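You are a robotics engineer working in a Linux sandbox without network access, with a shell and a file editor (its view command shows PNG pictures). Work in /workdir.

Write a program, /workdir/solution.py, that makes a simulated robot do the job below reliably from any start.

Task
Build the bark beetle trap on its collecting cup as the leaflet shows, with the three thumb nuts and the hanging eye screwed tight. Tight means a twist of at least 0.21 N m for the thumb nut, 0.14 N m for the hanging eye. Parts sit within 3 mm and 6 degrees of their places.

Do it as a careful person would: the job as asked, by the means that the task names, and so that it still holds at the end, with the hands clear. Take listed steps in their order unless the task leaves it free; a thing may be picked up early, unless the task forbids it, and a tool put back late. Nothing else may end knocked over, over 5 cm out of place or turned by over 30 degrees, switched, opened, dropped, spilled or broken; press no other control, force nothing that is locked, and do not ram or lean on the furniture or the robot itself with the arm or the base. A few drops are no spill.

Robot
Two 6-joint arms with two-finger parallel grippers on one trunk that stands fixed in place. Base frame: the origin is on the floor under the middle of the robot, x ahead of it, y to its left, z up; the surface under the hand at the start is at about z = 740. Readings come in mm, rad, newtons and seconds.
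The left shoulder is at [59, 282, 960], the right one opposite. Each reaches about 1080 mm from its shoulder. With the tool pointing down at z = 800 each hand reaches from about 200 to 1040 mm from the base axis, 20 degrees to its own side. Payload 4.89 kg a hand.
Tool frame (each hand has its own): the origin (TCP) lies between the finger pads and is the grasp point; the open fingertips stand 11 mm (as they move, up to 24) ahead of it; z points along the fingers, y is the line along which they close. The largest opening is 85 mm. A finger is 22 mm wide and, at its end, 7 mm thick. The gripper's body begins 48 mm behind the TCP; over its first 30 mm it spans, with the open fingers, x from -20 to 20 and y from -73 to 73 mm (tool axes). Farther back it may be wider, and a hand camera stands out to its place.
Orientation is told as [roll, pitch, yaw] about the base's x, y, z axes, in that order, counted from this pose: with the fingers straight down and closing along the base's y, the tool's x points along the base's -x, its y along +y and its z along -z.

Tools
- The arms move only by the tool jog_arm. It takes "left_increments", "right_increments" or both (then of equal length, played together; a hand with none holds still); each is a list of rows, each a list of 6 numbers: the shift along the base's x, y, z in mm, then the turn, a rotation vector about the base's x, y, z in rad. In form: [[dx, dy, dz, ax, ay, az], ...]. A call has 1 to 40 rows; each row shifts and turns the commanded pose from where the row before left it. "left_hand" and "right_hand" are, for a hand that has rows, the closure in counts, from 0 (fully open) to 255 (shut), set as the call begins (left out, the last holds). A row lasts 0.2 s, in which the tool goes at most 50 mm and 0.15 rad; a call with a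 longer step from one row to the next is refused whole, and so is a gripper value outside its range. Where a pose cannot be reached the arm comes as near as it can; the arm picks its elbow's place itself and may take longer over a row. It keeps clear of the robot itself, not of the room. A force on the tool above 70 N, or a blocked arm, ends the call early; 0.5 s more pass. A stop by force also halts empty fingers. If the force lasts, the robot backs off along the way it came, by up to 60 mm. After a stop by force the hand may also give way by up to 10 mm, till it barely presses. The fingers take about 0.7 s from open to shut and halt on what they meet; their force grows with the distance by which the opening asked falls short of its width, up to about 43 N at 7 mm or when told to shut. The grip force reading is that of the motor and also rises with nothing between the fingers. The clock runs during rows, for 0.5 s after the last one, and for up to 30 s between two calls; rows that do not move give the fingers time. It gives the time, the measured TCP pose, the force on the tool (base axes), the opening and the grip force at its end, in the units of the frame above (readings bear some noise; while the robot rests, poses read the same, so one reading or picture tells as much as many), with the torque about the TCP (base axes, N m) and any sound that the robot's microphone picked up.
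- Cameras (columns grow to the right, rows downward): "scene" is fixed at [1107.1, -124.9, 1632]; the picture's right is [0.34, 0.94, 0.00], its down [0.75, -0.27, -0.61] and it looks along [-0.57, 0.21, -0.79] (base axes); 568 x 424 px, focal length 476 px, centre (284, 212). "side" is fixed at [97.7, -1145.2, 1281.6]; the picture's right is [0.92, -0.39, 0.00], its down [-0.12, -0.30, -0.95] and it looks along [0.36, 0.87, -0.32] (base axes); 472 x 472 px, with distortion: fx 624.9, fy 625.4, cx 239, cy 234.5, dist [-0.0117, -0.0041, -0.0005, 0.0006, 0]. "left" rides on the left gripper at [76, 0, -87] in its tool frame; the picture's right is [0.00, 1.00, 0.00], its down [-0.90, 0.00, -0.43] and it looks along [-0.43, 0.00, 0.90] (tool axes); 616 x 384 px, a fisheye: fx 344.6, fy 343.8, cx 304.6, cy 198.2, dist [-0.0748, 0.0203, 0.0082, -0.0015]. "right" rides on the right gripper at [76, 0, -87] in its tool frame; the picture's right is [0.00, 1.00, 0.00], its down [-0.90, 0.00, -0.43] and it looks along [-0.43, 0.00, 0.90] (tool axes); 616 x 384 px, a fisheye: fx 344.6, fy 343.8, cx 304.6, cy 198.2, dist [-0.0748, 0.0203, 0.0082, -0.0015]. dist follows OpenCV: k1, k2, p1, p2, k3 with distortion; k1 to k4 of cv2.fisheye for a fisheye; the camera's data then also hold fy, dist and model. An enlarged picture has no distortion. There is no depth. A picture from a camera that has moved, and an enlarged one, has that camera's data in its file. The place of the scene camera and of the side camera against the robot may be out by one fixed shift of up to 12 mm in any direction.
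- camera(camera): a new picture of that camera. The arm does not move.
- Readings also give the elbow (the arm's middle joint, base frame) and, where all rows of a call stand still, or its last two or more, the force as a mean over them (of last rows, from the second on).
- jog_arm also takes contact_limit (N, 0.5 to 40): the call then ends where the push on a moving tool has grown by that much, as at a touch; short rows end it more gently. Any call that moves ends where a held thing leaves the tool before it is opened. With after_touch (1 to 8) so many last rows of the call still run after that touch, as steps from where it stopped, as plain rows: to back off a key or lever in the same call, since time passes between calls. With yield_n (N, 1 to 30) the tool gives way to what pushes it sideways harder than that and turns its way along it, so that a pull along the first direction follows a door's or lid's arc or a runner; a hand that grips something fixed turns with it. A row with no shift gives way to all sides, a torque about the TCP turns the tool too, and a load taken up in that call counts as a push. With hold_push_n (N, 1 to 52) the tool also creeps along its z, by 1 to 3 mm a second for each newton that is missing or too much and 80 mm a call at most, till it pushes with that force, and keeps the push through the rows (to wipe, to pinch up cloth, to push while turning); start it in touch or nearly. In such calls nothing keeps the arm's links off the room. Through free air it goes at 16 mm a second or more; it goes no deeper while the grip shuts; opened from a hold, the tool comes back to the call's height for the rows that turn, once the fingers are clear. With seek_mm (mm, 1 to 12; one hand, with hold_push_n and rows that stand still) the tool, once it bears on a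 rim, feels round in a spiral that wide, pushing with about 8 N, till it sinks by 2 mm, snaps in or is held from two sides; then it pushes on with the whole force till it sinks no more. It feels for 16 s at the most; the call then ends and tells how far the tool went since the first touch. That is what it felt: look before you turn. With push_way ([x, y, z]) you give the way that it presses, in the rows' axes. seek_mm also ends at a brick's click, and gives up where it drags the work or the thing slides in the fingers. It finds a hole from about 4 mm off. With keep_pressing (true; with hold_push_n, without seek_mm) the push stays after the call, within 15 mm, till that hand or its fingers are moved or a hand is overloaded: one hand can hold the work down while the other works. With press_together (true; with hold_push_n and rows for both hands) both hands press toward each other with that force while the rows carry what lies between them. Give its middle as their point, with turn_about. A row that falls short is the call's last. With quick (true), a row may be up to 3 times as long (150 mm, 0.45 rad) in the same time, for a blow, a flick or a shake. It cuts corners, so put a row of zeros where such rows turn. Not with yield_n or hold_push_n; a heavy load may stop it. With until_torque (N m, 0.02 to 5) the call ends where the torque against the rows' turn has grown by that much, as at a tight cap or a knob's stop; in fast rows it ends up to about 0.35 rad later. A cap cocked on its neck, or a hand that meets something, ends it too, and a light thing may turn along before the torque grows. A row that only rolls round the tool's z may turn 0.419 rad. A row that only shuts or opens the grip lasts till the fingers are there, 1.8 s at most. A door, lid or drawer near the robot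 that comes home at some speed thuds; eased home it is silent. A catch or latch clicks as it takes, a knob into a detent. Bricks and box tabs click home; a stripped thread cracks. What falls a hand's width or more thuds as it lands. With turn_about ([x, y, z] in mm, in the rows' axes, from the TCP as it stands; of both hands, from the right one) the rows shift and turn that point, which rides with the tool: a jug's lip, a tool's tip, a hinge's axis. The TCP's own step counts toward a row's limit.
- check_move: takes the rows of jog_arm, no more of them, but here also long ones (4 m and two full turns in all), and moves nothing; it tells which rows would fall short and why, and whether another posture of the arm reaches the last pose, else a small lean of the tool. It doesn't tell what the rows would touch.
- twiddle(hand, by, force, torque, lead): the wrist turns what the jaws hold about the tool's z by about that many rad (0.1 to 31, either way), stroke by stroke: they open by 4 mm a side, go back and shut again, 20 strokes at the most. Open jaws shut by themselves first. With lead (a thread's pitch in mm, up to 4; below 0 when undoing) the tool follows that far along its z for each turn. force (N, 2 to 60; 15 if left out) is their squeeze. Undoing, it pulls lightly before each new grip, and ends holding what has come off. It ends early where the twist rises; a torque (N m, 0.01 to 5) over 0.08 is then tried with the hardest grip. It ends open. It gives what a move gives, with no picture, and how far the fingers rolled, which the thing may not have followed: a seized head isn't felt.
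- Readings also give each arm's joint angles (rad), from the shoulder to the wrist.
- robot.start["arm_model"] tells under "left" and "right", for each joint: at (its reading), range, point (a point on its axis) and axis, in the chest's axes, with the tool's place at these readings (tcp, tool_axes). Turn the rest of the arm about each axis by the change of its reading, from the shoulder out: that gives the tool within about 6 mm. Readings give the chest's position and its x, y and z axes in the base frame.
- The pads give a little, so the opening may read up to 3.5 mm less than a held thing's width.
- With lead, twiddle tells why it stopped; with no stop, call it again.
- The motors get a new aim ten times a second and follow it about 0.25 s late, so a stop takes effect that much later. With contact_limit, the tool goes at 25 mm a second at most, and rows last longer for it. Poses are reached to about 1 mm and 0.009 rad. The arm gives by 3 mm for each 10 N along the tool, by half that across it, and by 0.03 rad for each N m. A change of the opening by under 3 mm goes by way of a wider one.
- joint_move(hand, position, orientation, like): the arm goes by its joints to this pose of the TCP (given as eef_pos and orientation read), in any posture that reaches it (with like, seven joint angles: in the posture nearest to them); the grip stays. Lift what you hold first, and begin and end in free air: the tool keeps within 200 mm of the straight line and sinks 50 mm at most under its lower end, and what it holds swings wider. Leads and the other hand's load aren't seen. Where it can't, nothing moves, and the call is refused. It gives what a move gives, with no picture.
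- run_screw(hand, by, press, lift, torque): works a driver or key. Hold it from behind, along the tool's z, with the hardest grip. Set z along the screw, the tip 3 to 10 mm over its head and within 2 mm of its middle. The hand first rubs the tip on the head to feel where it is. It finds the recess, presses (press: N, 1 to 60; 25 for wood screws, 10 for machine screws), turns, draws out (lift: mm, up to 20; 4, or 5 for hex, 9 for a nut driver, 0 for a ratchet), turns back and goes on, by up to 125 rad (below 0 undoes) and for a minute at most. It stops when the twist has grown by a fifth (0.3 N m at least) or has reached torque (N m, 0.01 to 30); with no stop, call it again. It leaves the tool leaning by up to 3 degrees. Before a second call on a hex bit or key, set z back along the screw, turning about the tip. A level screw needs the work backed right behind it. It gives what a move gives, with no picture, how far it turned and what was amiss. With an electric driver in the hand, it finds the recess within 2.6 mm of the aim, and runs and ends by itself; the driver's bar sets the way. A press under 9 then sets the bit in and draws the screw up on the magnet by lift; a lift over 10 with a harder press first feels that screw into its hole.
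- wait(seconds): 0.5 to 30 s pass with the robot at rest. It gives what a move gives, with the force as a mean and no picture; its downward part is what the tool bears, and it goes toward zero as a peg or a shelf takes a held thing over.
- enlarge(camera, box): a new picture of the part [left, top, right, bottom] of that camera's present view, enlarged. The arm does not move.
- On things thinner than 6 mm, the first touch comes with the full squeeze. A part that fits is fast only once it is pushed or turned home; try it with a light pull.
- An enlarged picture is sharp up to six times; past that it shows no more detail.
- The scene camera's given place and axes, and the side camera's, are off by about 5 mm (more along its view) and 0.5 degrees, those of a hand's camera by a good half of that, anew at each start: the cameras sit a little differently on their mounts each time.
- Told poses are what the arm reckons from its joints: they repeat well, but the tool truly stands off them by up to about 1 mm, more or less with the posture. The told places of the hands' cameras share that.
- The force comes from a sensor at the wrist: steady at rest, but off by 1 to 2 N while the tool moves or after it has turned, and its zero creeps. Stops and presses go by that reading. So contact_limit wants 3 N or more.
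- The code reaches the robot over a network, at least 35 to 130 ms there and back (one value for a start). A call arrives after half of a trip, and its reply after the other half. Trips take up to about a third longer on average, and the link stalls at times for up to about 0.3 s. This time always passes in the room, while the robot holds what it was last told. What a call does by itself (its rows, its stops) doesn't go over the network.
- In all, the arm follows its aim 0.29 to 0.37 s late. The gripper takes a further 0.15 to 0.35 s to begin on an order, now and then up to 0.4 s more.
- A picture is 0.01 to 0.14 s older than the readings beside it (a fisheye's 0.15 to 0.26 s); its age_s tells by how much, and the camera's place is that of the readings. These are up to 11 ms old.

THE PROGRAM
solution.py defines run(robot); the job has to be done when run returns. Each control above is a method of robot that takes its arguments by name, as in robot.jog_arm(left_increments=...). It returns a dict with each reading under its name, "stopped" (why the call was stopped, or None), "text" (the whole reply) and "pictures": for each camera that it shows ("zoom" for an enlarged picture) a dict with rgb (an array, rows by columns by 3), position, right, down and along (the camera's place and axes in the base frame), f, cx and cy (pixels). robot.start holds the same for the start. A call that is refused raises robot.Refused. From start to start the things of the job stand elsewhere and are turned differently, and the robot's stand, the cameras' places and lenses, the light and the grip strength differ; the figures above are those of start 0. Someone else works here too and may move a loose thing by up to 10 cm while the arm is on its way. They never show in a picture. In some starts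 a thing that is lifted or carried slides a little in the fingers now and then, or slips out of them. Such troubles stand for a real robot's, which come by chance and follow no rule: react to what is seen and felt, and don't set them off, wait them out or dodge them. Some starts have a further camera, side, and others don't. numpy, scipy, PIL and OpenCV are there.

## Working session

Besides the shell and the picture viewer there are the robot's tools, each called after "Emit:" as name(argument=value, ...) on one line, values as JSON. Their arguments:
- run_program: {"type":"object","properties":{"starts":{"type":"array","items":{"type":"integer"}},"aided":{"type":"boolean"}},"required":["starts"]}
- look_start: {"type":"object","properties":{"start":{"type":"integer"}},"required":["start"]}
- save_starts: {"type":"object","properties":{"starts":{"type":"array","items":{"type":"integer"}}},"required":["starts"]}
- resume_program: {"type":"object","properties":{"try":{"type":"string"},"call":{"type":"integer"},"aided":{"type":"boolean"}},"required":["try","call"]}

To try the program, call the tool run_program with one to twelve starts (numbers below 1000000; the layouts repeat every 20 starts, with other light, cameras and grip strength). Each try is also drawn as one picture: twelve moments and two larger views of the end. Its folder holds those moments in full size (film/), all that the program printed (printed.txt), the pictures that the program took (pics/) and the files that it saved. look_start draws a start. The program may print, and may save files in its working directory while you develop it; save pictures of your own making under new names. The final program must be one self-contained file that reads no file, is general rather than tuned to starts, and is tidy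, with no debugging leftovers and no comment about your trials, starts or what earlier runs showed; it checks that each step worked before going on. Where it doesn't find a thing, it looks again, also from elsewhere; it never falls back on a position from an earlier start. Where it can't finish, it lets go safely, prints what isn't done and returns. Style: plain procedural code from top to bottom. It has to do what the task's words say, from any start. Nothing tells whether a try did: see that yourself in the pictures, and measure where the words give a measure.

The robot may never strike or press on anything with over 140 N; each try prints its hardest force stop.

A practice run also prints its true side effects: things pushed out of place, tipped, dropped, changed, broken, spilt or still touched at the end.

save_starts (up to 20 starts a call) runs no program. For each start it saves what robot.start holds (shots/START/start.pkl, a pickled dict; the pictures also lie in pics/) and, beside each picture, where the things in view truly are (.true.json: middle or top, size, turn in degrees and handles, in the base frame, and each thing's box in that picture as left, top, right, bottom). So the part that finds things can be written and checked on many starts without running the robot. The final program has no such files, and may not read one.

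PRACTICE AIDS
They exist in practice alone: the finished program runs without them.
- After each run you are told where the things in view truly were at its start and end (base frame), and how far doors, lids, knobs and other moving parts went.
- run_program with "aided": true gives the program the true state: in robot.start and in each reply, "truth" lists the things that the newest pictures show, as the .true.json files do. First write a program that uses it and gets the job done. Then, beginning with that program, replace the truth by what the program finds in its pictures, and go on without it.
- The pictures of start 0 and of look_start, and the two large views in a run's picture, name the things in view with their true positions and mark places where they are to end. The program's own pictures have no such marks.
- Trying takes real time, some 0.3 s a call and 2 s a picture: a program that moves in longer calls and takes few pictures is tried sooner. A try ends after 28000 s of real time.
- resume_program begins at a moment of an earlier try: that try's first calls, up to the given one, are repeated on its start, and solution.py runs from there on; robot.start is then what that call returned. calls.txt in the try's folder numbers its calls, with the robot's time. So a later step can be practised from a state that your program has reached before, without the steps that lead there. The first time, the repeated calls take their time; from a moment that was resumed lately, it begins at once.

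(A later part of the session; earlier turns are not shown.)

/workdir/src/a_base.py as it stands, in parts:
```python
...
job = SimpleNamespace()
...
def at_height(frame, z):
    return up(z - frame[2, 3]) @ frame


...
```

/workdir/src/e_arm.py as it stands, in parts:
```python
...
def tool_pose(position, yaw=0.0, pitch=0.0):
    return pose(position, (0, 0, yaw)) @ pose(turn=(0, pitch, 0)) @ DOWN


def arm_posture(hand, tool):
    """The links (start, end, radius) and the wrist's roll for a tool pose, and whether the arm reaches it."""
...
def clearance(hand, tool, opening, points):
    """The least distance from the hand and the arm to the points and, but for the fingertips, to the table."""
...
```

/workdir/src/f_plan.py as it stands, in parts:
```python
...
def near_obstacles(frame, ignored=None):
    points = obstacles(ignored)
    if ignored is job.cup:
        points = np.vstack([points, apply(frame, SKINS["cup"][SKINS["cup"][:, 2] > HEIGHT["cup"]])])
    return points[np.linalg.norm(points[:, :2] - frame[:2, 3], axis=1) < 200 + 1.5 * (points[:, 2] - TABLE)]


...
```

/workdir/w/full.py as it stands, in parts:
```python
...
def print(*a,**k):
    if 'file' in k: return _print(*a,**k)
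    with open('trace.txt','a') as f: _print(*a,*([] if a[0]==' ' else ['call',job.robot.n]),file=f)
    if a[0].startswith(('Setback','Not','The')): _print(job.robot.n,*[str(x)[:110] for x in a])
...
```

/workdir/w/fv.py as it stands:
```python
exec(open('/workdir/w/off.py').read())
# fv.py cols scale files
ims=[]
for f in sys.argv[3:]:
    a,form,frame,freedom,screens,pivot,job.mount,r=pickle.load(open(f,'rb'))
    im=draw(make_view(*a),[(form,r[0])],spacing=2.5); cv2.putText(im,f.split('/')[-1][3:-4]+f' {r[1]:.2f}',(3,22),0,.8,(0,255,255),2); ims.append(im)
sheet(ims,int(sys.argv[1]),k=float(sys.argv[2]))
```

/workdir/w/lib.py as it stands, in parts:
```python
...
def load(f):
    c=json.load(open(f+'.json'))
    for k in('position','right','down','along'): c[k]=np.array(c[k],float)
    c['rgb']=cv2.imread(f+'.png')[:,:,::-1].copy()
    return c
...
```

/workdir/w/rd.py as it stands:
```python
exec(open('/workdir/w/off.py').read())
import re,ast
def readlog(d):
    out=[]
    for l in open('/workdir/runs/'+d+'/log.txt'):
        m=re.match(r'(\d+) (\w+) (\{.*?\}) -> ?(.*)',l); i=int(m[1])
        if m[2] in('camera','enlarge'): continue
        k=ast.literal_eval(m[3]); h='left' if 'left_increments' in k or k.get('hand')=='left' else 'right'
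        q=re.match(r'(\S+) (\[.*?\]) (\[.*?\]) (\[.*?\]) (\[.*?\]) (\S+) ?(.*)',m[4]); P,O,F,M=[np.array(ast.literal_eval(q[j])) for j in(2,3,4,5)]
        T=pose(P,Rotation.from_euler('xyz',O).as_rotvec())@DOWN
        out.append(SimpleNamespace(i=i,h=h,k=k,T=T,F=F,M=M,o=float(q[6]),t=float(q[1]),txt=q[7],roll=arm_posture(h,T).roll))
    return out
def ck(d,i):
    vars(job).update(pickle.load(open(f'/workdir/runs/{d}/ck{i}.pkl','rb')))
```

Emit:
run_program(starts=[81,82,83,84,85,88,89,93,94,96,97,98])

```text
start 81: the program ran to its end; ended at 1415 s after 695 calls; force stops 0; side effects: none; picture: runs/024_start81/film.png
truly, at the start (base frame, mm): collecting cup middle [527.0, 2.0, 868.0], turned 85.0 degrees; trap funnel middle [470.0, 403.0, 772.0], turned 55.0 degrees; trap funnel middle [455.0, 192.0, 772.0], turned 151.0 degrees; trap funnel middle [697.0, 212.0, 772.0], turned -60.0 degrees; short spacer middle [806.0, 68.0, 760.0], turned 54.0 degrees; short spacer middle [429.0, -274.0, 760.0], turned 148.0 degrees; short spacer middle [753.0, -261.0, 760.0], turned 17.0 degrees; short spacer middle [704.0, -358.0, 764.0], turned 151.0 degrees; short spacer middle [695.0, -253.0, 764.0], turned -23.0 degrees; short spacer middle [578.0, -450.0, 760.0], turned 158.0 degrees; long spacer middle [669.0, -414.0, 765.0], turned -35.0 degrees; long spacer middle [635.0, -87.0, 765.0], turned 29.0 degrees; long spacer middle [420.0, -22.0, 765.0], turned 77.0 degrees; drain sieve middle [495.0, -358.0, 756.0], turned -136.0 degrees; lure holder middle [531.0, -193.0, 755.0], turned -90.0 degrees; lure vial middle [675.0, -17.0, 760.0], turned -78.0 degrees
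truly, at the end (base frame, mm): collecting cup middle [524.0, 2.0, 868.0], turned 83.0 degrees; trap funnel middle [547.0, 10.0, 894.0], turned -37.0 degrees; trap funnel middle [528.0, 2.0, 806.0], turned 83.0 degrees; trap funnel middle [544.0, -11.0, 850.0], turned -157.0 degrees; short spacer middle [581.0, 56.0, 854.0], turned 65.0 degrees; short spacer middle [566.0, -64.0, 854.0], turned -157.0 degrees; short spacer middle [582.0, 56.0, 898.0], turned 75.0 degrees; short spacer middle [470.0, 10.0, 898.0], turned -178.0 degrees; short spacer middle [470.0, 9.0, 854.0], turned 15.0 degrees; short spacer middle [567.0, -64.0, 898.0], turned -161.0 degrees; long spacer middle [567.0, -63.0, 951.0], turned -30.0 degrees; long spacer middle [470.0, 10.0, 951.0], turned -23.0 degrees; long spacer middle [582.0, 57.0, 951.0], turned 138.0 degrees; drain sieve middle [539.0, 1.0, 759.0], turned -73.0 degrees; lure holder middle [550.0, 15.0, 933.0], turned -37.0 degrees; lure vial middle [539.0, 1.0, 946.0], turned -85.0 degrees
219 The short spacer did not go on; lining it up again.
458 The thumb nut is tight at 0.32 N m.
463 Setback: the thumb nut needs another grip.
534 The thumb nut is tight at 0.29 N m.
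559 Setback: the right arm did not get where it was sent (stopped in row 10 (right hand): the held thing left the 
639 The thumb nut is tight at 0.29 N m.
692 The hanging eye is tight at 0.20 N m.
694 The trap is built.

start 82: the program ran to its end; ended at 1541 s after 783 calls; force stops 0; side effects: none; picture: runs/024_start82/film.png
truly, at the start (base frame, mm): collecting cup middle [763.0, 54.0, 868.0], turned -89.0 degrees; trap funnel middle [649.0, 501.0, 772.0], turned -85.0 degrees; trap funnel middle [673.0, 283.0, 772.0], turned -61.0 degrees; trap funnel middle [843.0, 270.0, 772.0], turned -61.0 degrees; short spacer middle [875.0, 105.0, 760.0], turned -112.0 degrees; short spacer middle [637.0, 96.0, 760.0], turned 148.0 degrees; short spacer middle [577.0, -245.0, 760.0], turned 24.0 degrees; short spacer middle [875.0, -390.0, 760.0], turned -96.0 degrees; short spacer middle [748.0, -383.0, 760.0], turned 180.0 degrees; short spacer middle [836.0, -386.0, 760.0], turned -3.0 degrees; long spacer middle [887.0, -220.0, 765.0], turned -157.0 degrees; long spacer middle [857.0, -343.0, 769.0], turned 138.0 degrees; long spacer middle [887.0, -34.0, 765.0], turned -100.0 degrees; drain sieve middle [657.0, -293.0, 756.0], turned -90.0 degrees; lure holder middle [699.0, -132.0, 755.0], turned -78.0 degrees; lure vial middle [564.0, -107.0, 760.0], turned 100.0 degrees
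truly, at the end (base frame, mm): collecting cup middle [687.0, 46.0, 868.0], turned -91.0 degrees; trap funnel middle [684.0, 46.0, 894.0], turned -91.0 degrees; trap funnel middle [684.0, 46.0, 806.0], turned -91.0 degrees; trap funnel middle [684.0, 47.0, 850.0], turned -90.0 degrees; short spacer middle [741.0, 46.0, 854.0], turned -155.0 degrees; short spacer middle [638.0, 107.0, 854.0], turned 139.0 degrees; short spacer middle [637.0, -13.0, 854.0], turned 42.0 degrees; short spacer middle [636.0, -14.0, 898.0], turned -47.0 degrees; short spacer middle [741.0, 46.0, 898.0], turned -151.0 degrees; short spacer middle [638.0, 108.0, 898.0], turned 14.0 degrees; long spacer middle [638.0, 108.0, 951.0], turned -99.0 degrees; long spacer middle [636.0, -13.0, 951.0], turned 139.0 degrees; long spacer middle [742.0, 46.0, 951.0], turned -121.0 degrees; drain sieve middle [673.0, 47.0, 759.0], turned -91.0 degrees; lure holder middle [689.0, 47.0, 933.0], turned -91.0 degrees; lure vial middle [672.0, 47.0, 946.0], turned 108.0 degrees
249 The short spacer did not go on; lining it up again.
482 The thumb nut is tight at 0.31 N m.
574 The thumb nut is tight at 0.29 N m.
599 Setback: the fingers did not shut on the thumb nut.
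607 Setback: the thumb nut is not where it was.
710 The thumb nut is tight at 0.32 N m.
780 The hanging eye is tight at 0.22 N m.
782 The trap is built.

start 83: the program ran to its end; ended at 295 s after 142 calls; force stops 0; side effects: none; picture: runs/024_start83/film.png
truly, at the start (base frame, mm): collecting cup middle [548.0, 10.0, 868.0], turned -91.0 degrees; trap funnel middle [467.0, 395.0, 772.0], turned -62.0 degrees; trap funnel middle [414.0, 185.0, 772.0], turned 101.0 degrees; trap funnel middle [630.0, 205.0, 772.0], turned -62.0 degrees; short spacer middle [356.0, -289.0, 760.0], turned 84.0 degrees; short spacer middle [702.0, -397.0, 760.0], turned 54.0 degrees; short spacer middle [524.0, -445.0, 760.0], turned 111.0 degrees; short spacer middle [689.0, -49.0, 760.0], turned -145.0 degrees; short spacer middle [563.0, -451.0, 760.0], turned -18.0 degrees; short spacer middle [689.0, -190.0, 760.0], turned -153.0 degrees; long spacer middle [438.0, 37.0, 765.0], turned -143.0 degrees; long spacer middle [604.0, -462.0, 765.0], turned -122.0 degrees; long spacer middle [392.0, -438.0, 765.0], turned 179.0 degrees; drain sieve middle [457.0, -343.0, 756.0], turned -90.0 degrees; lure holder middle [481.0, -193.0, 755.0], turned -90.0 degrees; lure vial middle [482.0, -440.0, 760.0], turned 58.0 degrees
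truly, at the end (base frame, mm): collecting cup middle [548.0, 10.0, 868.0], turned -91.0 degrees; trap funnel middle [467.0, 395.0, 772.0], turned -62.0 degrees; trap funnel middle [414.0, 185.0, 772.0], turned 101.0 degrees; trap funnel middle [630.0, 205.0, 772.0], turned -62.0 degrees; short spacer middle [356.0, -289.0, 760.0], turned 84.0 degrees; short spacer middle [702.0, -397.0, 760.0], turned 54.0 degrees; short spacer middle [524.0, -445.0, 760.0], turned 111.0 degrees; short spacer middle [689.0, -49.0, 760.0], turned -145.0 degrees; short spacer middle [563.0, -451.0, 760.0], turned -18.0 degrees; short spacer middle [689.0, -190.0, 760.0], turned -153.0 degrees; long spacer middle [438.0, 37.0, 765.0], turned -143.0 degrees; long spacer middle [604.0, -462.0, 765.0], turned -122.0 degrees; long spacer middle [392.0, -438.0, 765.0], turned 179.0 degrees; drain sieve middle [457.0, -343.0, 756.0], turned -90.0 degrees; lure holder middle [481.0, -193.0, 755.0], turned -90.0 degrees; lure vial middle [482.0, -440.0, 760.0], turned 58.0 degrees
50 Setback: the pictures of the cup do not agree.
63 Setback: the pictures of the cup do not agree.
76 Setback: the pictures of the cup do not agree.
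89 Setback: the pictures of the cup do not agree.
102 Setback: the pictures of the cup do not agree.
115 Setback: the pictures of the cup do not agree.
128 Setback: the pictures of the cup do not agree.
141 Setback: the pictures of the cup do not agree.
141 Not done: drain sieve, funnel, short spacer, short spacer, short spacer, funnel, short spacer, short spacer, s

start 84: the program ran to its end; ended at 1708 s after 985 calls; force stops 0; side effects: trap nut1 on the floor; picture: runs/024_start84/film.png
truly, at the start (base frame, mm): collecting cup middle [791.0, 64.0, 868.0], turned -1.0 degrees; trap funnel middle [685.0, 467.0, 772.0], turned -63.0 degrees; trap funnel middle [675.0, 295.0, 772.0], turned -63.0 degrees; trap funnel middle [844.0, 275.0, 772.0], turned -63.0 degrees; short spacer middle [631.0, 27.0, 760.0], turned 123.0 degrees; short spacer middle [947.0, 148.0, 760.0], turned -150.0 degrees; short spacer middle [677.0, 74.0, 760.0], turned 5.0 degrees; short spacer middle [826.0, -225.0, 764.0], turned -180.0 degrees; short spacer middle [792.0, -295.0, 764.0], turned -39.0 degrees; short spacer middle [790.0, -242.0, 764.0], turned -127.0 degrees; long spacer middle [901.0, 25.0, 765.0], turned -90.0 degrees; long spacer middle [905.0, -260.0, 765.0], turned 96.0 degrees; long spacer middle [570.0, -365.0, 765.0], turned 175.0 degrees; drain sieve middle [657.0, -293.0, 756.0], turned -90.0 degrees; lure holder middle [681.0, -143.0, 755.0], turned -90.0 degrees; lure vial middle [736.0, -399.0, 760.0], turned 180.0 degrees
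truly, at the end (base frame, mm): collecting cup middle [686.0, 45.0, 868.0], turned -4.0 degrees; trap funnel middle [696.0, 24.0, 894.0], turned -124.0 degrees; trap funnel middle [696.0, 23.0, 806.0], turned -124.0 degrees; trap funnel middle [696.0, 23.0, 850.0], turned -124.0 degrees; short spacer middle [690.0, 99.0, 854.0], turned 159.0 degrees; short spacer middle [743.0, -8.0, 854.0], turned 146.0 degrees; short spacer middle [622.0, -1.0, 854.0], turned 11.0 degrees; short spacer middle [689.0, 100.0, 898.0], turned -154.0 degrees; short spacer middle [743.0, -8.0, 898.0], turned -63.0 degrees; short spacer middle [623.0, -1.0, 898.0], turned -87.0 degrees; long spacer middle [690.0, 99.0, 951.0], turned -121.0 degrees; long spacer middle [623.0, -1.0, 951.0], turned 129.0 degrees; long spacer middle [743.0, -9.0, 951.0], turned -147.0 degrees; drain sieve middle [686.0, 30.0, 759.0], turned -123.0 degrees; lure holder middle [700.0, 21.0, 933.0], turned -124.0 degrees; lure vial middle [686.0, 31.0, 946.0], turned -144.0 degrees
325 The lure holder did not go on; lining it up again.
522 The thumb nut is tight at 0.32 N m.
615 The thumb nut is tight at 0.32 N m.
625 Setback: the right arm did not get where it was sent (stopped in row 9 (right hand): the held thing left the t
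679 Setback: the thumb nut is not where it was.
729 Setback: no thumb nut is to be seen.
782 Setback: the thumb nut is not where it was.
832 Setback: no thumb nut is to be seen.
882 Setback: no thumb nut is to be seen.
932 Setback: no thumb nut is to be seen.
983 Setback: no thumb nut is to be seen.
983 Not done: thumb nut, hanging eye.

start 85: the program ran to its end; ended at 1710 s after 1002 calls; force stops 0; side effects: none; picture: runs/024_start85/film.png
truly, at the start (base frame, mm): collecting cup middle [681.0, -19.0, 868.0], turned 3.0 degrees; trap funnel middle [634.0, 405.0, 772.0], turned -65.0 degrees; trap funnel middle [620.0, 233.0, 772.0], turned -65.0 degrees; trap funnel middle [788.0, 209.0, 772.0], turned -65.0 degrees; short spacer middle [811.0, 11.0, 760.0], turned -154.0 degrees; short spacer middle [710.0, -301.0, 764.0], turned 119.0 degrees; short spacer middle [535.0, 45.0, 760.0], turned -26.0 degrees; short spacer middle [516.0, -169.0, 760.0], turned -110.0 degrees; short spacer middle [859.0, -376.0, 760.0], turned -37.0 degrees; short spacer middle [518.0, -345.0, 747.0], turned 87.0 degrees; long spacer middle [513.0, -227.0, 765.0], turned -45.0 degrees; long spacer middle [885.0, 49.0, 765.0], turned 58.0 degrees; long spacer middle [692.0, -433.0, 765.0], turned 166.0 degrees; drain sieve middle [607.0, -343.0, 756.0], turned -90.0 degrees; lure holder middle [631.0, -193.0, 755.0], turned -90.0 degrees; lure vial middle [535.0, -73.0, 760.0], turned -87.0 degrees
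truly, at the end (base frame, mm): collecting cup middle [660.0, -14.0, 868.0], turned -2.0 degrees; trap funnel middle [670.0, -36.0, 894.0], turned -122.0 degrees; trap funnel middle [670.0, -37.0, 850.0], turned -122.0 degrees; trap funnel middle [670.0, -37.0, 806.0], turned -122.0 degrees; short spacer middle [719.0, -68.0, 854.0], turned -85.0 degrees; short spacer middle [598.0, -63.0, 898.0], turned 115.0 degrees; short spacer middle [598.0, -63.0, 854.0], turned -22.0 degrees; short spacer middle [663.0, 40.0, 854.0], turned -145.0 degrees; short spacer middle [719.0, -67.0, 898.0], turned 2.0 degrees; short spacer middle [662.0, 41.0, 898.0], turned -84.0 degrees; long spacer middle [719.0, -67.0, 951.0], turned -27.0 degrees; long spacer middle [597.0, -62.0, 951.0], turned 50.0 degrees; long spacer middle [663.0, 40.0, 951.0], turned -156.0 degrees; drain sieve middle [660.0, -31.0, 759.0], turned -126.0 degrees; lure holder middle [674.0, -39.0, 933.0], turned -123.0 degrees; lure vial middle [659.0, -29.0, 946.0], turned -108.0 degrees
85 Setback: the hand met something beside the drain sieve.
91 Setback: the drain sieve is not where it was.
306 Setback: the lure holder is not where it was.
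411 The long spacer did not go on; lining it up again.
531 The thumb nut is tight at 0.29 N m.
537 Setback: the thumb nut is not where it was.
585 Setback: no thumb nut is to be seen.
635 Setback: the thumb nut is not where it was.
848 The thumb nut is tight at 0.40 N m.
939 The thumb nut is tight at 0.30 N m.
999 The hanging eye is tight at 0.25 N m.
1001 The trap is built.

start 88: the program ran to its end; ended at 937 s after 433 calls; force stops 8, the hardest at 106 N; side effects: none; picture: runs/024_start88/film.png
truly, at the start (base frame, mm): collecting cup middle [555.0, 18.0, 868.0], turned -8.0 degrees; trap funnel middle [576.0, 407.0, 772.0], turned -62.0 degrees; trap funnel middle [569.0, 234.0, 772.0], turned -62.0 degrees; trap funnel middle [738.0, 217.0, 772.0], turned -62.0 degrees; short spacer middle [720.0, 32.0, 760.0], turned -122.0 degrees; short spacer middle [643.0, -393.0, 764.0], turned 64.0 degrees; short spacer middle [679.0, -447.0, 760.0], turned -172.0 degrees; short spacer middle [690.0, -212.0, 764.0], turned -127.0 degrees; short spacer middle [713.0, -27.0, 760.0], turned 173.0 degrees; short spacer middle [797.0, -447.0, 760.0], turned 113.0 degrees; long spacer middle [459.0, -181.0, 765.0], turned -166.0 degrees; long spacer middle [534.0, -88.0, 765.0], turned 161.0 degrees; long spacer middle [728.0, -432.0, 765.0], turned -179.0 degrees; drain sieve middle [557.0, -343.0, 756.0], turned -90.0 degrees; lure holder middle [581.0, -193.0, 755.0], turned -90.0 degrees; lure vial middle [780.0, -28.0, 760.0], turned -166.0 degrees
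truly, at the end (base frame, mm): collecting cup middle [549.0, 21.0, 868.0], turned -14.0 degrees; trap funnel middle [555.0, -3.0, 893.0], turned -134.0 degrees; trap funnel middle [554.0, -2.0, 806.0], turned -134.0 degrees; trap funnel middle [555.0, -3.0, 850.0], turned -134.0 degrees; short spacer middle [478.0, -13.0, 854.0], turned -170.0 degrees; short spacer middle [563.0, 74.0, 898.0], turned 78.0 degrees; short spacer middle [479.0, -13.0, 898.0], turned -137.0 degrees; short spacer middle [596.0, -43.0, 854.0], turned -129.0 degrees; short spacer middle [563.0, 73.0, 854.0], turned -134.0 degrees; short spacer middle [596.0, -42.0, 898.0], turned 168.0 degrees; long spacer middle [479.0, -13.0, 950.0], turned -154.0 degrees; long spacer middle [563.0, 74.0, 950.0], turned 44.0 degrees; long spacer middle [596.0, -42.0, 950.0], turned -154.0 degrees; drain sieve middle [545.0, 6.0, 759.0], turned -4.0 degrees; lure holder middle [559.0, -6.0, 932.0], turned -134.0 degrees; lure vial middle [545.0, 5.0, 945.0], turned -156.0 degrees
382 Setback: the right arm did not get where it was sent (stopped in row 9 (right hand): the force on the tool pas
389 Setback: the right arm did not get where it was sent (stopped in row 9 (right hand): the force on the tool pas
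396 Setback: the right arm did not get where it was sent (stopped in row 9 (right hand): the force on the tool pas
403 Setback: the right arm did not get where it was sent (stopped in row 9 (right hand): the force on the tool pas
410 Setback: the right arm did not get where it was sent (stopped in row 9 (right hand): the force on the tool pas
417 Setback: the right arm did not get where it was sent (stopped in row 9 (right hand): the force on the tool pas
424 Setback: the right arm did not get where it was sent (stopped in row 9 (right hand): the force on the tool pas
431 Setback: the right arm did not get where it was sent (stopped in row 9 (right hand): the force on the tool pas
431 Not done: thumb nut, thumb nut, thumb nut, hanging eye.

start 89: the program ran to its end; ended at 1353 s after 704 calls; force stops 0; side effects: none; picture: runs/024_start89/film.png
truly, at the start (base frame, mm): collecting cup middle [729.0, 59.0, 868.0], turned -118.0 degrees; trap funnel middle [693.0, 475.0, 772.0], turned -66.0 degrees; trap funnel middle [674.0, 303.0, 772.0], turned -66.0 degrees; trap funnel middle [841.0, 275.0, 772.0], turned -66.0 degrees; short spacer middle [881.0, 137.0, 760.0], turned -101.0 degrees; short spacer middle [740.0, -337.0, 764.0], turned -166.0 degrees; short spacer middle [727.0, -384.0, 760.0], turned 58.0 degrees; short spacer middle [849.0, 15.0, 760.0], turned 176.0 degrees; short spacer middle [900.0, -161.0, 760.0], turned 143.0 degrees; short spacer middle [768.0, -169.0, 764.0], turned -131.0 degrees; long spacer middle [922.0, 109.0, 765.0], turned 50.0 degrees; long spacer middle [590.0, 29.0, 765.0], turned 70.0 degrees; long spacer middle [674.0, -387.0, 765.0], turned -40.0 degrees; drain sieve middle [657.0,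 -293.0, 756.0], turned -90.0 degrees; lure holder middle [680.0, -143.0, 755.0], turned -90.0 degrees; lure vial middle [785.0, -393.0, 760.0], turned -2.0 degrees
truly, at the end (base frame, mm): collecting cup middle [705.0, 14.0, 868.0], turned -118.0 degrees; trap funnel middle [702.0, 15.0, 894.0], turned -118.0 degrees; trap funnel middle [702.0, 15.0, 806.0], turned -118.0 degrees; trap funnel middle [702.0, 16.0, 850.0], turned -118.0 degrees; short spacer middle [689.0, 90.0, 854.0], turned -106.0 degrees; short spacer middle [753.0, -12.0, 898.0], turned -163.0 degrees; short spacer middle [689.0, 91.0, 898.0], turned 107.0 degrees; short spacer middle [632.0, -16.0, 854.0], turned 95.0 degrees; short spacer middle [632.0, -16.0, 898.0], turned 171.0 degrees; short spacer middle [753.0, -12.0, 854.0], turned -135.0 degrees; long spacer middle [753.0, -13.0, 951.0], turned 38.0 degrees; long spacer middle [632.0, -16.0, 951.0], turned 84.0 degrees; long spacer middle [689.0, 91.0, 951.0], turned 12.0 degrees; drain sieve middle [692.0, 21.0, 759.0], turned -118.0 degrees; lure holder middle [707.0, 13.0, 933.0], turned -118.0 degrees; lure vial middle [691.0, 21.0, 946.0], turned 40.0 degrees
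292 The lure holder did not go on; lining it up again.
419 The thumb nut did not go on; lining it up again.
485 The thumb nut is tight at 0.29 N m.
552 The thumb nut is tight at 0.29 N m.
569 The thumb nut did not go on; lining it up again.
576 The thumb nut did not go on; lining it up again.
583 The thumb nut did not go on; lining it up again.
590 The thumb nut did not go on; lining it up again.
645 The thumb nut is tight at 0.32 N m.
701 The hanging eye is tight at 0.21 N m.
703 The trap is built.

start 93: the program ran to its end; ended at 1310 s after 689 calls; force stops 0; side effects: none; picture: runs/024_start93/film.png
truly, at the start (base frame, mm): collecting cup middle [625.0, 8.0, 868.0], turned -90.0 degrees; trap funnel middle [450.0, 438.0, 772.0], turned 171.0 degrees; trap funnel middle [485.0, 194.0, 772.0], turned -104.0 degrees; trap funnel middle [685.0, 229.0, 772.0], turned -59.0 degrees; short spacer middle [421.0, -252.0, 760.0], turned 162.0 degrees; short spacer middle [507.0, 6.0, 760.0], turned 139.0 degrees; short spacer middle [715.0, 8.0, 760.0], turned 14.0 degrees; short spacer middle [661.0, -138.0, 764.0], turned 18.0 degrees; short spacer middle [622.0, -154.0, 764.0], turned -126.0 degrees; short spacer middle [412.0, -304.0, 760.0], turned 151.0 degrees; long spacer middle [507.0, -446.0, 765.0], turned -139.0 degrees; long spacer middle [673.0, -91.0, 765.0], turned -110.0 degrees; long spacer middle [511.0, -36.0, 765.0], turned 5.0 degrees; drain sieve middle [507.0, -343.0, 756.0], turned -90.0 degrees; lure holder middle [531.0, -193.0, 755.0], turned -90.0 degrees; lure vial middle [456.0, -418.0, 760.0], turned 127.0 degrees
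truly, at the end (base frame, mm): collecting cup middle [627.0, 9.0, 868.0], turned -93.0 degrees; trap funnel middle [604.0, 0.0, 894.0], turned 147.0 degrees; trap funnel middle [623.0, 10.0, 850.0], turned -93.0 degrees; trap funnel middle [623.0, 10.0, 806.0], turned -93.0 degrees; short spacer middle [579.0, 73.0, 898.0], turned -165.0 degrees; short spacer middle [682.0, 6.0, 854.0], turned 177.0 degrees; short spacer middle [580.0, 72.0, 854.0], turned 70.0 degrees; short spacer middle [573.0, -49.0, 854.0], turned 20.0 degrees; short spacer middle [681.0, 7.0, 898.0], turned -110.0 degrees; short spacer middle [574.0, -49.0, 898.0], turned -161.0 degrees; long spacer middle [573.0, -48.0, 951.0], turned -116.0 degrees; long spacer middle [580.0, 73.0, 951.0], turned -137.0 degrees; long spacer middle [681.0, 7.0, 951.0], turned 19.0 degrees; drain sieve middle [611.0, 10.0, 759.0], turned -84.0 degrees; lure holder middle [628.0, 10.0, 933.0], turned -93.0 degrees; lure vial middle [611.0, 11.0, 946.0], turned 164.0 degrees
448 The thumb nut is tight at 0.31 N m.
465 The thumb nut did not go on; lining it up again.
472 The thumb nut did not go on; lining it up again.
545 The thumb nut is tight at 0.32 N m.
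619 The thumb nut is tight at 0.30 N m.
636 The hanging eye did not go on; lining it up again.
686 The hanging eye is tight at 0.23 N m.
688 The trap is built.

start 94: the program ran to its end; ended at 1427 s after 777 calls; force stops 0; side effects: none; picture: runs/024_start94/film.png
truly, at the start (base frame, mm): collecting cup middle [663.0, 72.0, 868.0], turned -79.0 degrees; trap funnel middle [637.0, 478.0, 772.0], turned -63.0 degrees; trap funnel middle [628.0, 306.0, 772.0], turned -63.0 degrees; trap funnel middle [797.0, 286.0, 772.0], turned -63.0 degrees; short spacer middle [849.0, -167.0, 760.0], turned -28.0 degrees; short spacer middle [518.0, -301.0, 760.0], turned 76.0 degrees; short spacer middle [875.0, 89.0, 760.0], turned 20.0 degrees; short spacer middle [836.0, -17.0, 760.0], turned -20.0 degrees; short spacer middle [755.0, -75.0, 764.0], turned 120.0 degrees; short spacer middle [805.0, -174.0, 764.0], turned -45.0 degrees; long spacer middle [875.0, 137.0, 765.0], turned -167.0 degrees; long spacer middle [514.0, -251.0, 765.0], turned 85.0 degrees; long spacer middle [790.0, 21.0, 765.0], turned 60.0 degrees; drain sieve middle [621.0, -292.0, 756.0], turned -145.0 degrees; lure holder middle [631.0, -143.0, 755.0], turned -90.0 degrees; lure vial middle [746.0, -381.0, 760.0], turned 4.0 degrees
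truly, at the end (base frame, mm): collecting cup middle [654.0, 75.0, 868.0], turned -81.0 degrees; trap funnel middle [650.0, 75.0, 894.0], turned -81.0 degrees; trap funnel middle [651.0, 75.0, 806.0], turned -81.0 degrees; trap funnel middle [651.0, 75.0, 850.0], turned -81.0 degrees; short spacer middle [594.0, 127.0, 898.0], turned 31.0 degrees; short spacer middle [614.0, 8.0, 898.0], turned 125.0 degrees; short spacer middle [708.0, 84.0, 898.0], turned 100.0 degrees; short spacer middle [595.0, 127.0, 854.0], turned -36.0 degrees; short spacer middle [708.0, 84.0, 854.0], turned 142.0 degrees; short spacer middle [614.0, 7.0, 854.0], turned -48.0 degrees; long spacer middle [595.0, 127.0, 951.0], turned -148.0 degrees; long spacer middle [614.0, 8.0, 951.0], turned 93.0 degrees; long spacer middle [708.0, 84.0, 951.0], turned 31.0 degrees; drain sieve middle [639.0, 72.0, 759.0], turned -135.0 degrees; lure holder middle [656.0, 76.0, 933.0], turned -81.0 degrees; lure vial middle [639.0, 73.0, 946.0], turned 45.0 degrees
497 The thumb nut is tight at 0.29 N m.
606 The thumb nut is tight at 0.29 N m.
615 Setback: the hand met something beside the thumb nut.
701 The thumb nut is tight at 0.30 N m.
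774 The hanging eye is tight at 0.23 N m.
776 The trap is built.

start 96: the program ran to its end; ended at 1389 s after 673 calls; force stops 0; side effects: none; picture: runs/024_start96/film.png
truly, at the start (base frame, mm): collecting cup middle [573.0, 24.0, 868.0], turned -170.0 degrees; trap funnel middle [447.0, 450.0, 772.0], turned -64.0 degrees; trap funnel middle [435.0, 278.0, 772.0], turned -64.0 degrees; trap funnel middle [604.0, 255.0, 772.0], turned -64.0 degrees; short spacer middle [650.0, -293.0, 760.0], turned -178.0 degrees; short spacer middle [550.0, -231.0, 764.0], turned 45.0 degrees; short spacer middle [345.0, 19.0, 760.0], turned 94.0 degrees; short spacer middle [575.0, -116.0, 764.0], turned -29.0 degrees; short spacer middle [325.0, -271.0, 760.0], turned -16.0 degrees; short spacer middle [556.0, -308.0, 764.0], turned -82.0 degrees; long spacer middle [525.0, -270.0, 769.0], turned -5.0 degrees; long spacer middle [374.0, -437.0, 747.0], turned -145.0 degrees; long spacer middle [647.0, -175.0, 765.0], turned -132.0 degrees; drain sieve middle [407.0, -343.0, 756.0], turned -90.0 degrees; lure holder middle [431.0, -193.0, 755.0], turned -90.0 degrees; lure vial middle [427.0, -437.0, 760.0], turned -27.0 degrees
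truly, at the end (base frame, mm): collecting cup middle [572.0, 23.0, 868.0], turned -172.0 degrees; trap funnel middle [571.0, 27.0, 894.0], turned -172.0 degrees; trap funnel middle [580.0, 47.0, 850.0], turned -52.0 degrees; trap funnel middle [580.0, 47.0, 806.0], turned -52.0 degrees; short spacer middle [624.0, 81.0, 898.0], turned -151.0 degrees; short spacer middle [580.0, -30.0, 854.0], turned 26.0 degrees; short spacer middle [505.0, 65.0, 854.0], turned 115.0 degrees; short spacer middle [625.0, 83.0, 854.0], turned -77.0 degrees; short spacer middle [580.0, -31.0, 898.0], turned -18.0 degrees; short spacer middle [505.0, 66.0, 898.0], turned -22.0 degrees; long spacer middle [505.0, 65.0, 951.0], turned 31.0 degrees; long spacer middle [580.0, -30.0, 951.0], turned 136.0 degrees; long spacer middle [625.0, 82.0, 951.0], turned -107.0 degrees; drain sieve middle [570.0, 39.0, 759.0], turned -43.0 degrees; lure holder middle [584.0, 50.0, 933.0], turned -52.0 degrees; lure vial middle [571.0, 39.0, 946.0], turned 32.0 degrees
279 The lure holder did not go on; lining it up again.
362 The long spacer did not go on; lining it up again.
469 The thumb nut is tight at 0.29 N m.
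486 The thumb nut did not go on; lining it up again.
545 The thumb nut is tight at 0.29 N m.
615 The thumb nut is tight at 0.29 N m.
670 The hanging eye is tight at 0.22 N m.
672 The trap is built.

start 97: the program ran to its end; ended at 1539 s after 811 calls; force stops 0; side effects: none; picture: runs/024_start97/film.png
truly, at the start (base frame, mm): collecting cup middle [533.0, 57.0, 868.0], turned 1.0 degrees; trap funnel middle [492.0, 525.0, 772.0], turned 91.0 degrees; trap funnel middle [490.0, 328.0, 772.0], turned -175.0 degrees; trap funnel middle [698.0, 281.0, 772.0], turned -63.0 degrees; short spacer middle [664.0, 125.0, 760.0], turned -84.0 degrees; short spacer middle [539.0, -408.0, 760.0], turned -79.0 degrees; short spacer middle [729.0, 110.0, 760.0], turned 137.0 degrees; short spacer middle [626.0, -97.0, 764.0], turned 148.0 degrees; short spacer middle [704.0, -314.0, 764.0], turned 48.0 degrees; short spacer middle [488.0, -388.0, 747.0], turned -4.0 degrees; long spacer middle [595.0, -322.0, 769.0], turned 63.0 degrees; long spacer middle [407.0, -66.0, 765.0], turned -107.0 degrees; long spacer middle [429.0, 14.0, 765.0], turned -133.0 degrees; drain sieve middle [507.0, -293.0, 756.0], turned -90.0 degrees; lure holder middle [531.0, -143.0, 755.0], turned -90.0 degrees; lure vial middle [587.0, -389.0, 760.0], turned 125.0 degrees
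truly, at the end (base frame, mm): collecting cup middle [533.0, 56.0, 868.0], turned 0.0 degrees; trap funnel middle [533.0, 53.0, 894.0], turned 0.0 degrees; trap funnel middle [522.0, 35.0, 850.0], turned 120.0 degrees; trap funnel middle [543.0, 35.0, 806.0], turned -120.0 degrees; short spacer middle [533.0, 111.0, 854.0], turned -60.0 degrees; short spacer middle [472.0, 6.0, 898.0], turned -31.0 degrees; short spacer middle [593.0, 6.0, 854.0], turned 137.0 degrees; short spacer middle [472.0, 6.0, 854.0], turned 141.0 degrees; short spacer middle [533.0, 111.0, 898.0], turned 81.0 degrees; short spacer middle [593.0, 6.0, 898.0], turned 127.0 degrees; long spacer middle [594.0, 5.0, 951.0], turned 98.0 degrees; long spacer middle [472.0, 6.0, 951.0], turned -111.0 degrees; long spacer middle [533.0, 111.0, 951.0], turned -141.0 degrees; drain sieve middle [533.0, 43.0, 759.0], turned 0.0 degrees; lure holder middle [547.0, 32.0, 933.0], turned -120.0 degrees; lure vial middle [532.0, 41.0, 946.0], turned 167.0 degrees
471 The thumb nut is tight at 0.30 N m.
593 The thumb nut is tight at 0.32 N m.
627 The thumb nut did not go on; lining it up again.
707 The thumb nut is tight at 0.32 N m.
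808 The hanging eye is tight at 0.21 N m.
810 The trap is built.

start 98: the program ran to its end; ended at 1365 s after 663 calls; force stops 0; side effects: none; picture: runs/024_start98/film.png
truly, at the start (base frame, mm): collecting cup middle [639.0, 56.0, 868.0], turned 86.0 degrees; trap funnel middle [444.0, 497.0, 772.0], turned 76.0 degrees; trap funnel middle [399.0, 274.0, 772.0], turned 137.0 degrees; trap funnel middle [641.0, 258.0, 772.0], turned -61.0 degrees; short spacer middle [428.0, 41.0, 760.0], turned 55.0 degrees; short spacer middle [601.0, -399.0, 760.0], turned 103.0 degrees; short spacer middle [583.0, -301.0, 764.0], turned -106.0 degrees; short spacer middle [393.0, 86.0, 760.0], turned -55.0 degrees; short spacer middle [384.0, -165.0, 760.0], turned -11.0 degrees; short spacer middle [687.0, -96.0, 760.0], turned -45.0 degrees; long spacer middle [533.0, -275.0, 769.0], turned 33.0 degrees; long spacer middle [662.0, -284.0, 769.0], turned -65.0 degrees; long spacer middle [561.0, -402.0, 765.0], turned 160.0 degrees; drain sieve middle [457.0, -293.0, 756.0], turned -90.0 degrees; lure holder middle [480.0, -143.0, 755.0], turned -90.0 degrees; lure vial middle [704.0, -138.0, 760.0], turned 19.0 degrees
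truly, at the end (base frame, mm): collecting cup middle [631.0, 61.0, 868.0], turned 83.0 degrees; trap funnel middle [654.0, 70.0, 894.0], turned -37.0 degrees; trap funnel middle [634.0, 60.0, 850.0], turned 83.0 degrees; trap funnel middle [654.0, 70.0, 806.0], turned -37.0 degrees; short spacer middle [577.0, 68.0, 854.0], turned 67.0 degrees; short spacer middle [673.0, -5.0, 898.0], turned 135.0 degrees; short spacer middle [577.0, 68.0, 898.0], turned -104.0 degrees; short spacer middle [674.0, -5.0, 854.0], turned -37.0 degrees; short spacer middle [688.0, 116.0, 898.0], turned 10.0 degrees; short spacer middle [688.0, 116.0, 854.0], turned 8.0 degrees; long spacer middle [576.0, 68.0, 951.0], turned 88.0 degrees; long spacer middle [688.0, 116.0, 951.0], turned -14.0 degrees; long spacer middle [674.0, -5.0, 951.0], turned 160.0 degrees; drain sieve middle [646.0, 61.0, 759.0], turned -37.0 degrees; lure holder middle [657.0, 74.0, 933.0], turned -37.0 degrees; lure vial middle [646.0, 60.0, 946.0], turned 31.0 degrees
291 The lure holder did not go on; lining it up again.
467 The thumb nut is tight at 0.29 N m.
536 The thumb nut is tight at 0.30 N m.
608 The thumb nut is tight at 0.32 N m.
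660 The hanging eye is tight at 0.19 N m.
662 The trap is built.
```

```bash
cd /workdir; python3 w/l.py 024_start83 37 50 | cut -c1-200; python3 w/l.py 024_start88 378 383 | cut -c1-260; grep found runs/024_start88/trace.txt | cut -c1-600; python3 w/fv.py 3 .7 runs/024_start83/fit04[159]*
```

```text
37 pic ## found cup(534,13)0.52 call 37
38 R 15x[-20 -395 15|-0.00]  > 468.9 -500.3 1099.5 | .00 .00 .00 F -0 0 1 M -.05 -.05 .02 o 85.2  
39 L 29x[44 -362 0|2.33] o85 > 534.1 13.0 1085.4 | .00 .00 2.35 F -2 -2 2 M .40 -.29 .03 o 85.2  
40 L 8x[0 0 0|-0.71] o85 > 534.0 13.1 1085.5 | .00 .00 1.65 F -2 -2 3 M .30 -.21 .04 o 85.2  
41 pic locate .68 [ .08 -1.16 .18 -7.9 -3.33 -13.56]
42 L 8x[0 0 0|-0.71] o85 > 534.2 13.3 1084.8 | -.00 .00 .93 F -1 -1 1 M .11 -.06 .02 o 85.2  
43 L 8x[0 0 0|-0.71] o85 > 534.2 13.3 1084.8 | -.00 .00 .21 F 0 -1 1 M .18 .07 .00 o 85.2  
44 L 8x[0 0 0|-0.71] o85 > 534.2 13.3 1084.8 | -.00 .00 -.49 F 1 1 -1 M -.17 .18 -.01 o 85.2  
45 pic locate .68 [-.93 -1.14 -.03 .71 4.3 14.61]
46 L 8x[0 0 0|-0.71] o85 > 534.2 13.4 1084.8 | -.00 .00 -1.21 F 2 1 -2 M -.25 .33 -.03 o 85.2  
47 L 8x[0 0 0|-0.71] o85 > 534.2 13.4 1084.8 | -.00 .00 -1.92 F 2 3 -2 M -.45 .31 -.02 o 85.2  
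48 L 8x[0 0 0|-0.71] o85 > 534.2 13.5 1084.9 | -.00 .00 -2.63 F 3 2 -3 M -.41 .37 -.04 o 85.2  
49 pic locate .69 [ .33 .96 .28 3.22 -6.11 14.12]
50 L 8x[0 0 0|-0.71] o85 > 534.3 13.2 1084.9 | -.00 .00 2.94 F 3 2 -2 M -.41 .43 -.06 o 85.2  ## Setback: the pictures of the cup do not agree. call 50
378 L 3x[0 0 64|0.00]  > 552.3 3.2 1082.3 | .01 .00 -.41 F 0 -0 -0 M .08 .04 -.02 o 38.4  
379 pic seated_part .65 [ .71 1.01 -2.05 .9 1.05 -1.28] | ## Fitted: roof. call 379 | ## install nut real 891 call 379
380 L 15x[-83 499 15|0.41]  > 469.1 502.5 1097.6 | -.00 .00 -.00 F -1 0 -1 M -.04 -.13 -.02 o 38.4  
381 R 17x[9 384 -15|-0.17] o85 > 477.2 -117.9 1085.5 | .00 -.00 -.18 F -1 0 -1 M -.09 -.08 -.02 o 84.7  
382 R 10x[0 0 -235|-0.00]  > 481.1 -115.7 927.3 | .12 -.04 -.16 F -3 -3 2 M .21 -.25 .08 o 84.7 stops so far: 1, the hardest at 78 N  row 9 : the force on the tool passed its limit at 78 N (the readings are from after the stop); ## Setback: the right arm did n
383 R 8x[0 0 158|0.00]  > 480.2 -116.7 1086.4 | .10 -.03 -.16 F -0 1 -1 M -.11 -.02 -.05 o 84.7 stops so far: 1, the hardest at 78 N 
found cup(551,1)0.57 call 37
found sieve(557,-343)0.79 funnel(565,401)0.74 funnel(558,228)0.73 roof(734,380)0.72 holder(564,-192)0.72 funnel(727,211)0.72 short(799,-446)0.91 short(712,-28)0.88 long(729,-432)0.86 short(680,-445)0.84 short(644,-391)0.84 short(691,-212)0.82 long(534,-87)0.81 short(721,33)0.80 long(460,-180)0.80 vial(779,-28)0.79 nut(479,-116)0.77 nut(712,-68)0.74 nut(567,-432)0.72 eye(794,-397)0.60 call 63
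```

View /workdir/w/a.png

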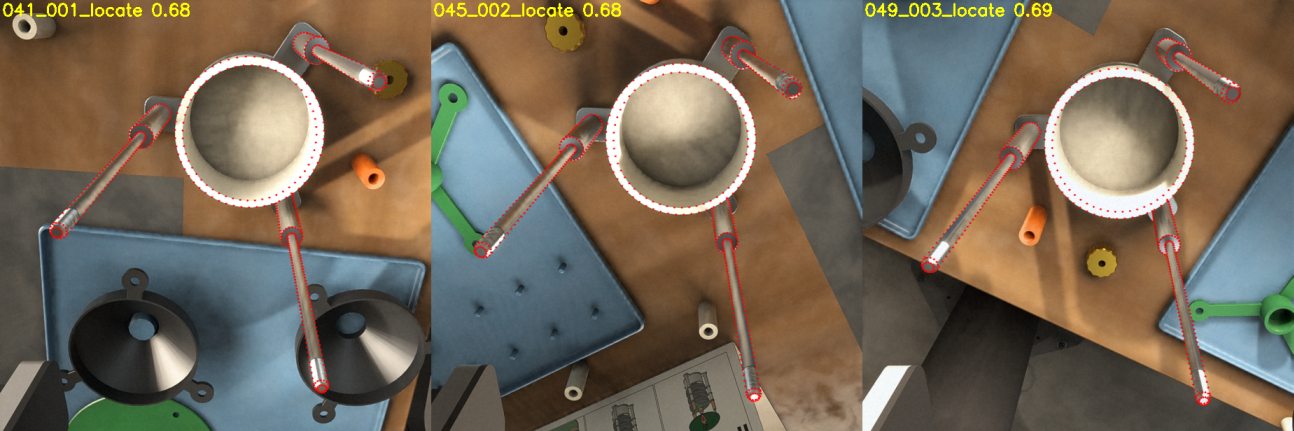

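```bash
cd /workdir; cat > w/t5.py <<'E'
exec(open('/workdir/w/rd.py').read())
for f in sorted(glob.glob('runs/024_start83/fit04[159]*')):
    r=pickle.load(open(f,'rb'))[-1][0]; print(np.arctan2(r[1,0],r[0,0]))
ck('024_start88',16); print(job.cup.frame[:3,3],[(p.kind,p.frame[:3,3]) for p in job.fitted[-1:]])
T=tool_pose((477.2,-117.9,850),-.18)
p=[p for p in job.parts if p.kind=='nut'][0]; pts=near_obstacles(p.frame,p)
for z in (776,850,880,900,920,940,960,1000,1050): print(z,clearance('right',at_height(T,z),85,pts))
print(arm_posture('right',at_height(T,927)).links)
E
python3 w/t5.py; ls runs/024_start88/film
```

```text
-0.013546799961003669
2.079606361094207
2.0791164712275405
[551.81   2.39 739.31] [('roof', array([552.89,   3.55, 973.26]))]
776 11.689117861221007
850 10.228942480210861
880 1.3639275697354378
900 0.0
920 0.0
940 0.0
960 5.6274970010254
1000 16.12535920660922
1050 60.79551338452988
[(array([ 486.55, -114.35, 1169.  ]), array([ 374.38, -156.99, 1169.  ]), 44.0), (array([ 383.73, -153.44, 1169.  ]), array([ 435.96, -290.84, 1169.  ]), 46.0), (array([ 446.2 , -265.55, 1157.17]), array([ 119.88, -389.61, 1379.71]), 52.0)]
00_0s.png
01_26s.png
02_74s.png
03_102s.png
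04_163s.png
05_231s.png
06_289s.png
07_403s.png
08_499s.png
09_617s.png
10_852s.png
11_937s.png
```

```bash
cd /workdir; grep -E "found|Setback" runs/024_start85/trace.txt | cut -c1-420; python3 w/l.py 024_start85 81 85 | cut -c1-170; python3 w/l.py 024_start85 536 537 | cut -c1-200;  python3 w/fv.py 5 .55 $(ls runs/024_start85/fit{081,091,306,537,635}*locate* | awk -F_ '!s[$2]++') $(ls runs/024_start82/fit{59,60}*locate* runs/024_start84/fit{62,679,782}*locate* | awk -F_ '!s[$2]++')
```

```text
found cup(683,-33)0.59 call 38
found holder(613,-193)0.76 funnel(609,228)0.73 funnel(622,400)0.70 funnel(777,204)0.69 roof(792,371)0.66 sieve(607,-343)0.65 long(885,50)0.86 long(692,-433)0.78 long(513,-228)0.78 nut(795,-91)0.75 short(859,-376)0.73 short(812,12)0.72 nut(568,-429)0.72 vial(536,-73)0.71 short(710,-301)0.69 short(536,45)0.68 short(516,-169)0.63 short~1.57(518,-346)0.60 nut(813,624)0.35 eye(840,-442)0.58 call 64
Setback: the hand met something beside the drain sieve. call 85
Setback: the drain sieve is not where it was. call 91
found sieve(608,-314)0.68 call 103
Setback: the lure holder is not where it was. call 306
found holder(613,-193)0.61 call 318
Setback: the thumb nut is not where it was. call 537
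found call 549
found eye(841,-441)0.53 call 585
Setback: no thumb nut is to be seen. call 585
found call 596
found nut(795,-90)0.65 nut(828,583)0.32 eye(839,-442)0.61 call 632
Setback: the thumb nut is not where it was. call 635
found call 647
found nut(864,-0)0.43 eye(840,-442)0.57 call 683
found call 705
found nut(530,80)0.73 nut(795,-91)0.68 eye(840,-443)0.61 call 741
81 pic locate .79 [-.15 -.2 -.49 2.24 -5.75 -.13]
82 R 2x[-1 0 0|-0.00] o26 > 606.1 -343.8 851.4 | .00 -.00 -.18 F -0 -0 -0 M .04 -.06 .01 o 25.6  
83 R 3x[1 1 -51|0.00]  > 606.4 -342.2 800.2 | .00 -.00 -.18 F 0 -0 0 M .04 .00 .01 o 25.6  
84 R 9x[0 -1 -24|-0.00]  co5.0 > 606.8 -342.2 785.4 | .00 -.00 -.18 F -0 0 0 M .00 -.09 -.01 o 26.0 row 7 : the force on the tool changed by as much as was asked; the com
85 R 2x[-1 0 2|-0.01]  > 606.7 -342.3 786.8 | .00 -.00 -.18 F 0 0 -0 M -.07 .03 -.01 o 25.6  ## Setback: the hand met something beside the drain sieve. call 85
536 L 2x[1 1 5|0.00]  > 812.9 623.9 850.5 | -.01 .00 .53 F -0 2 0 M -.32 -.03 -.06 o 84.8  
537 pic locate .25 [ .5 1.46 -1.58 19.46 -7.9 86.57] | locate .28 [ .6 1.01 -.31 91.89 -25.52 61. ] | ## Setback: the thumb nut is not where it was. call 537
```

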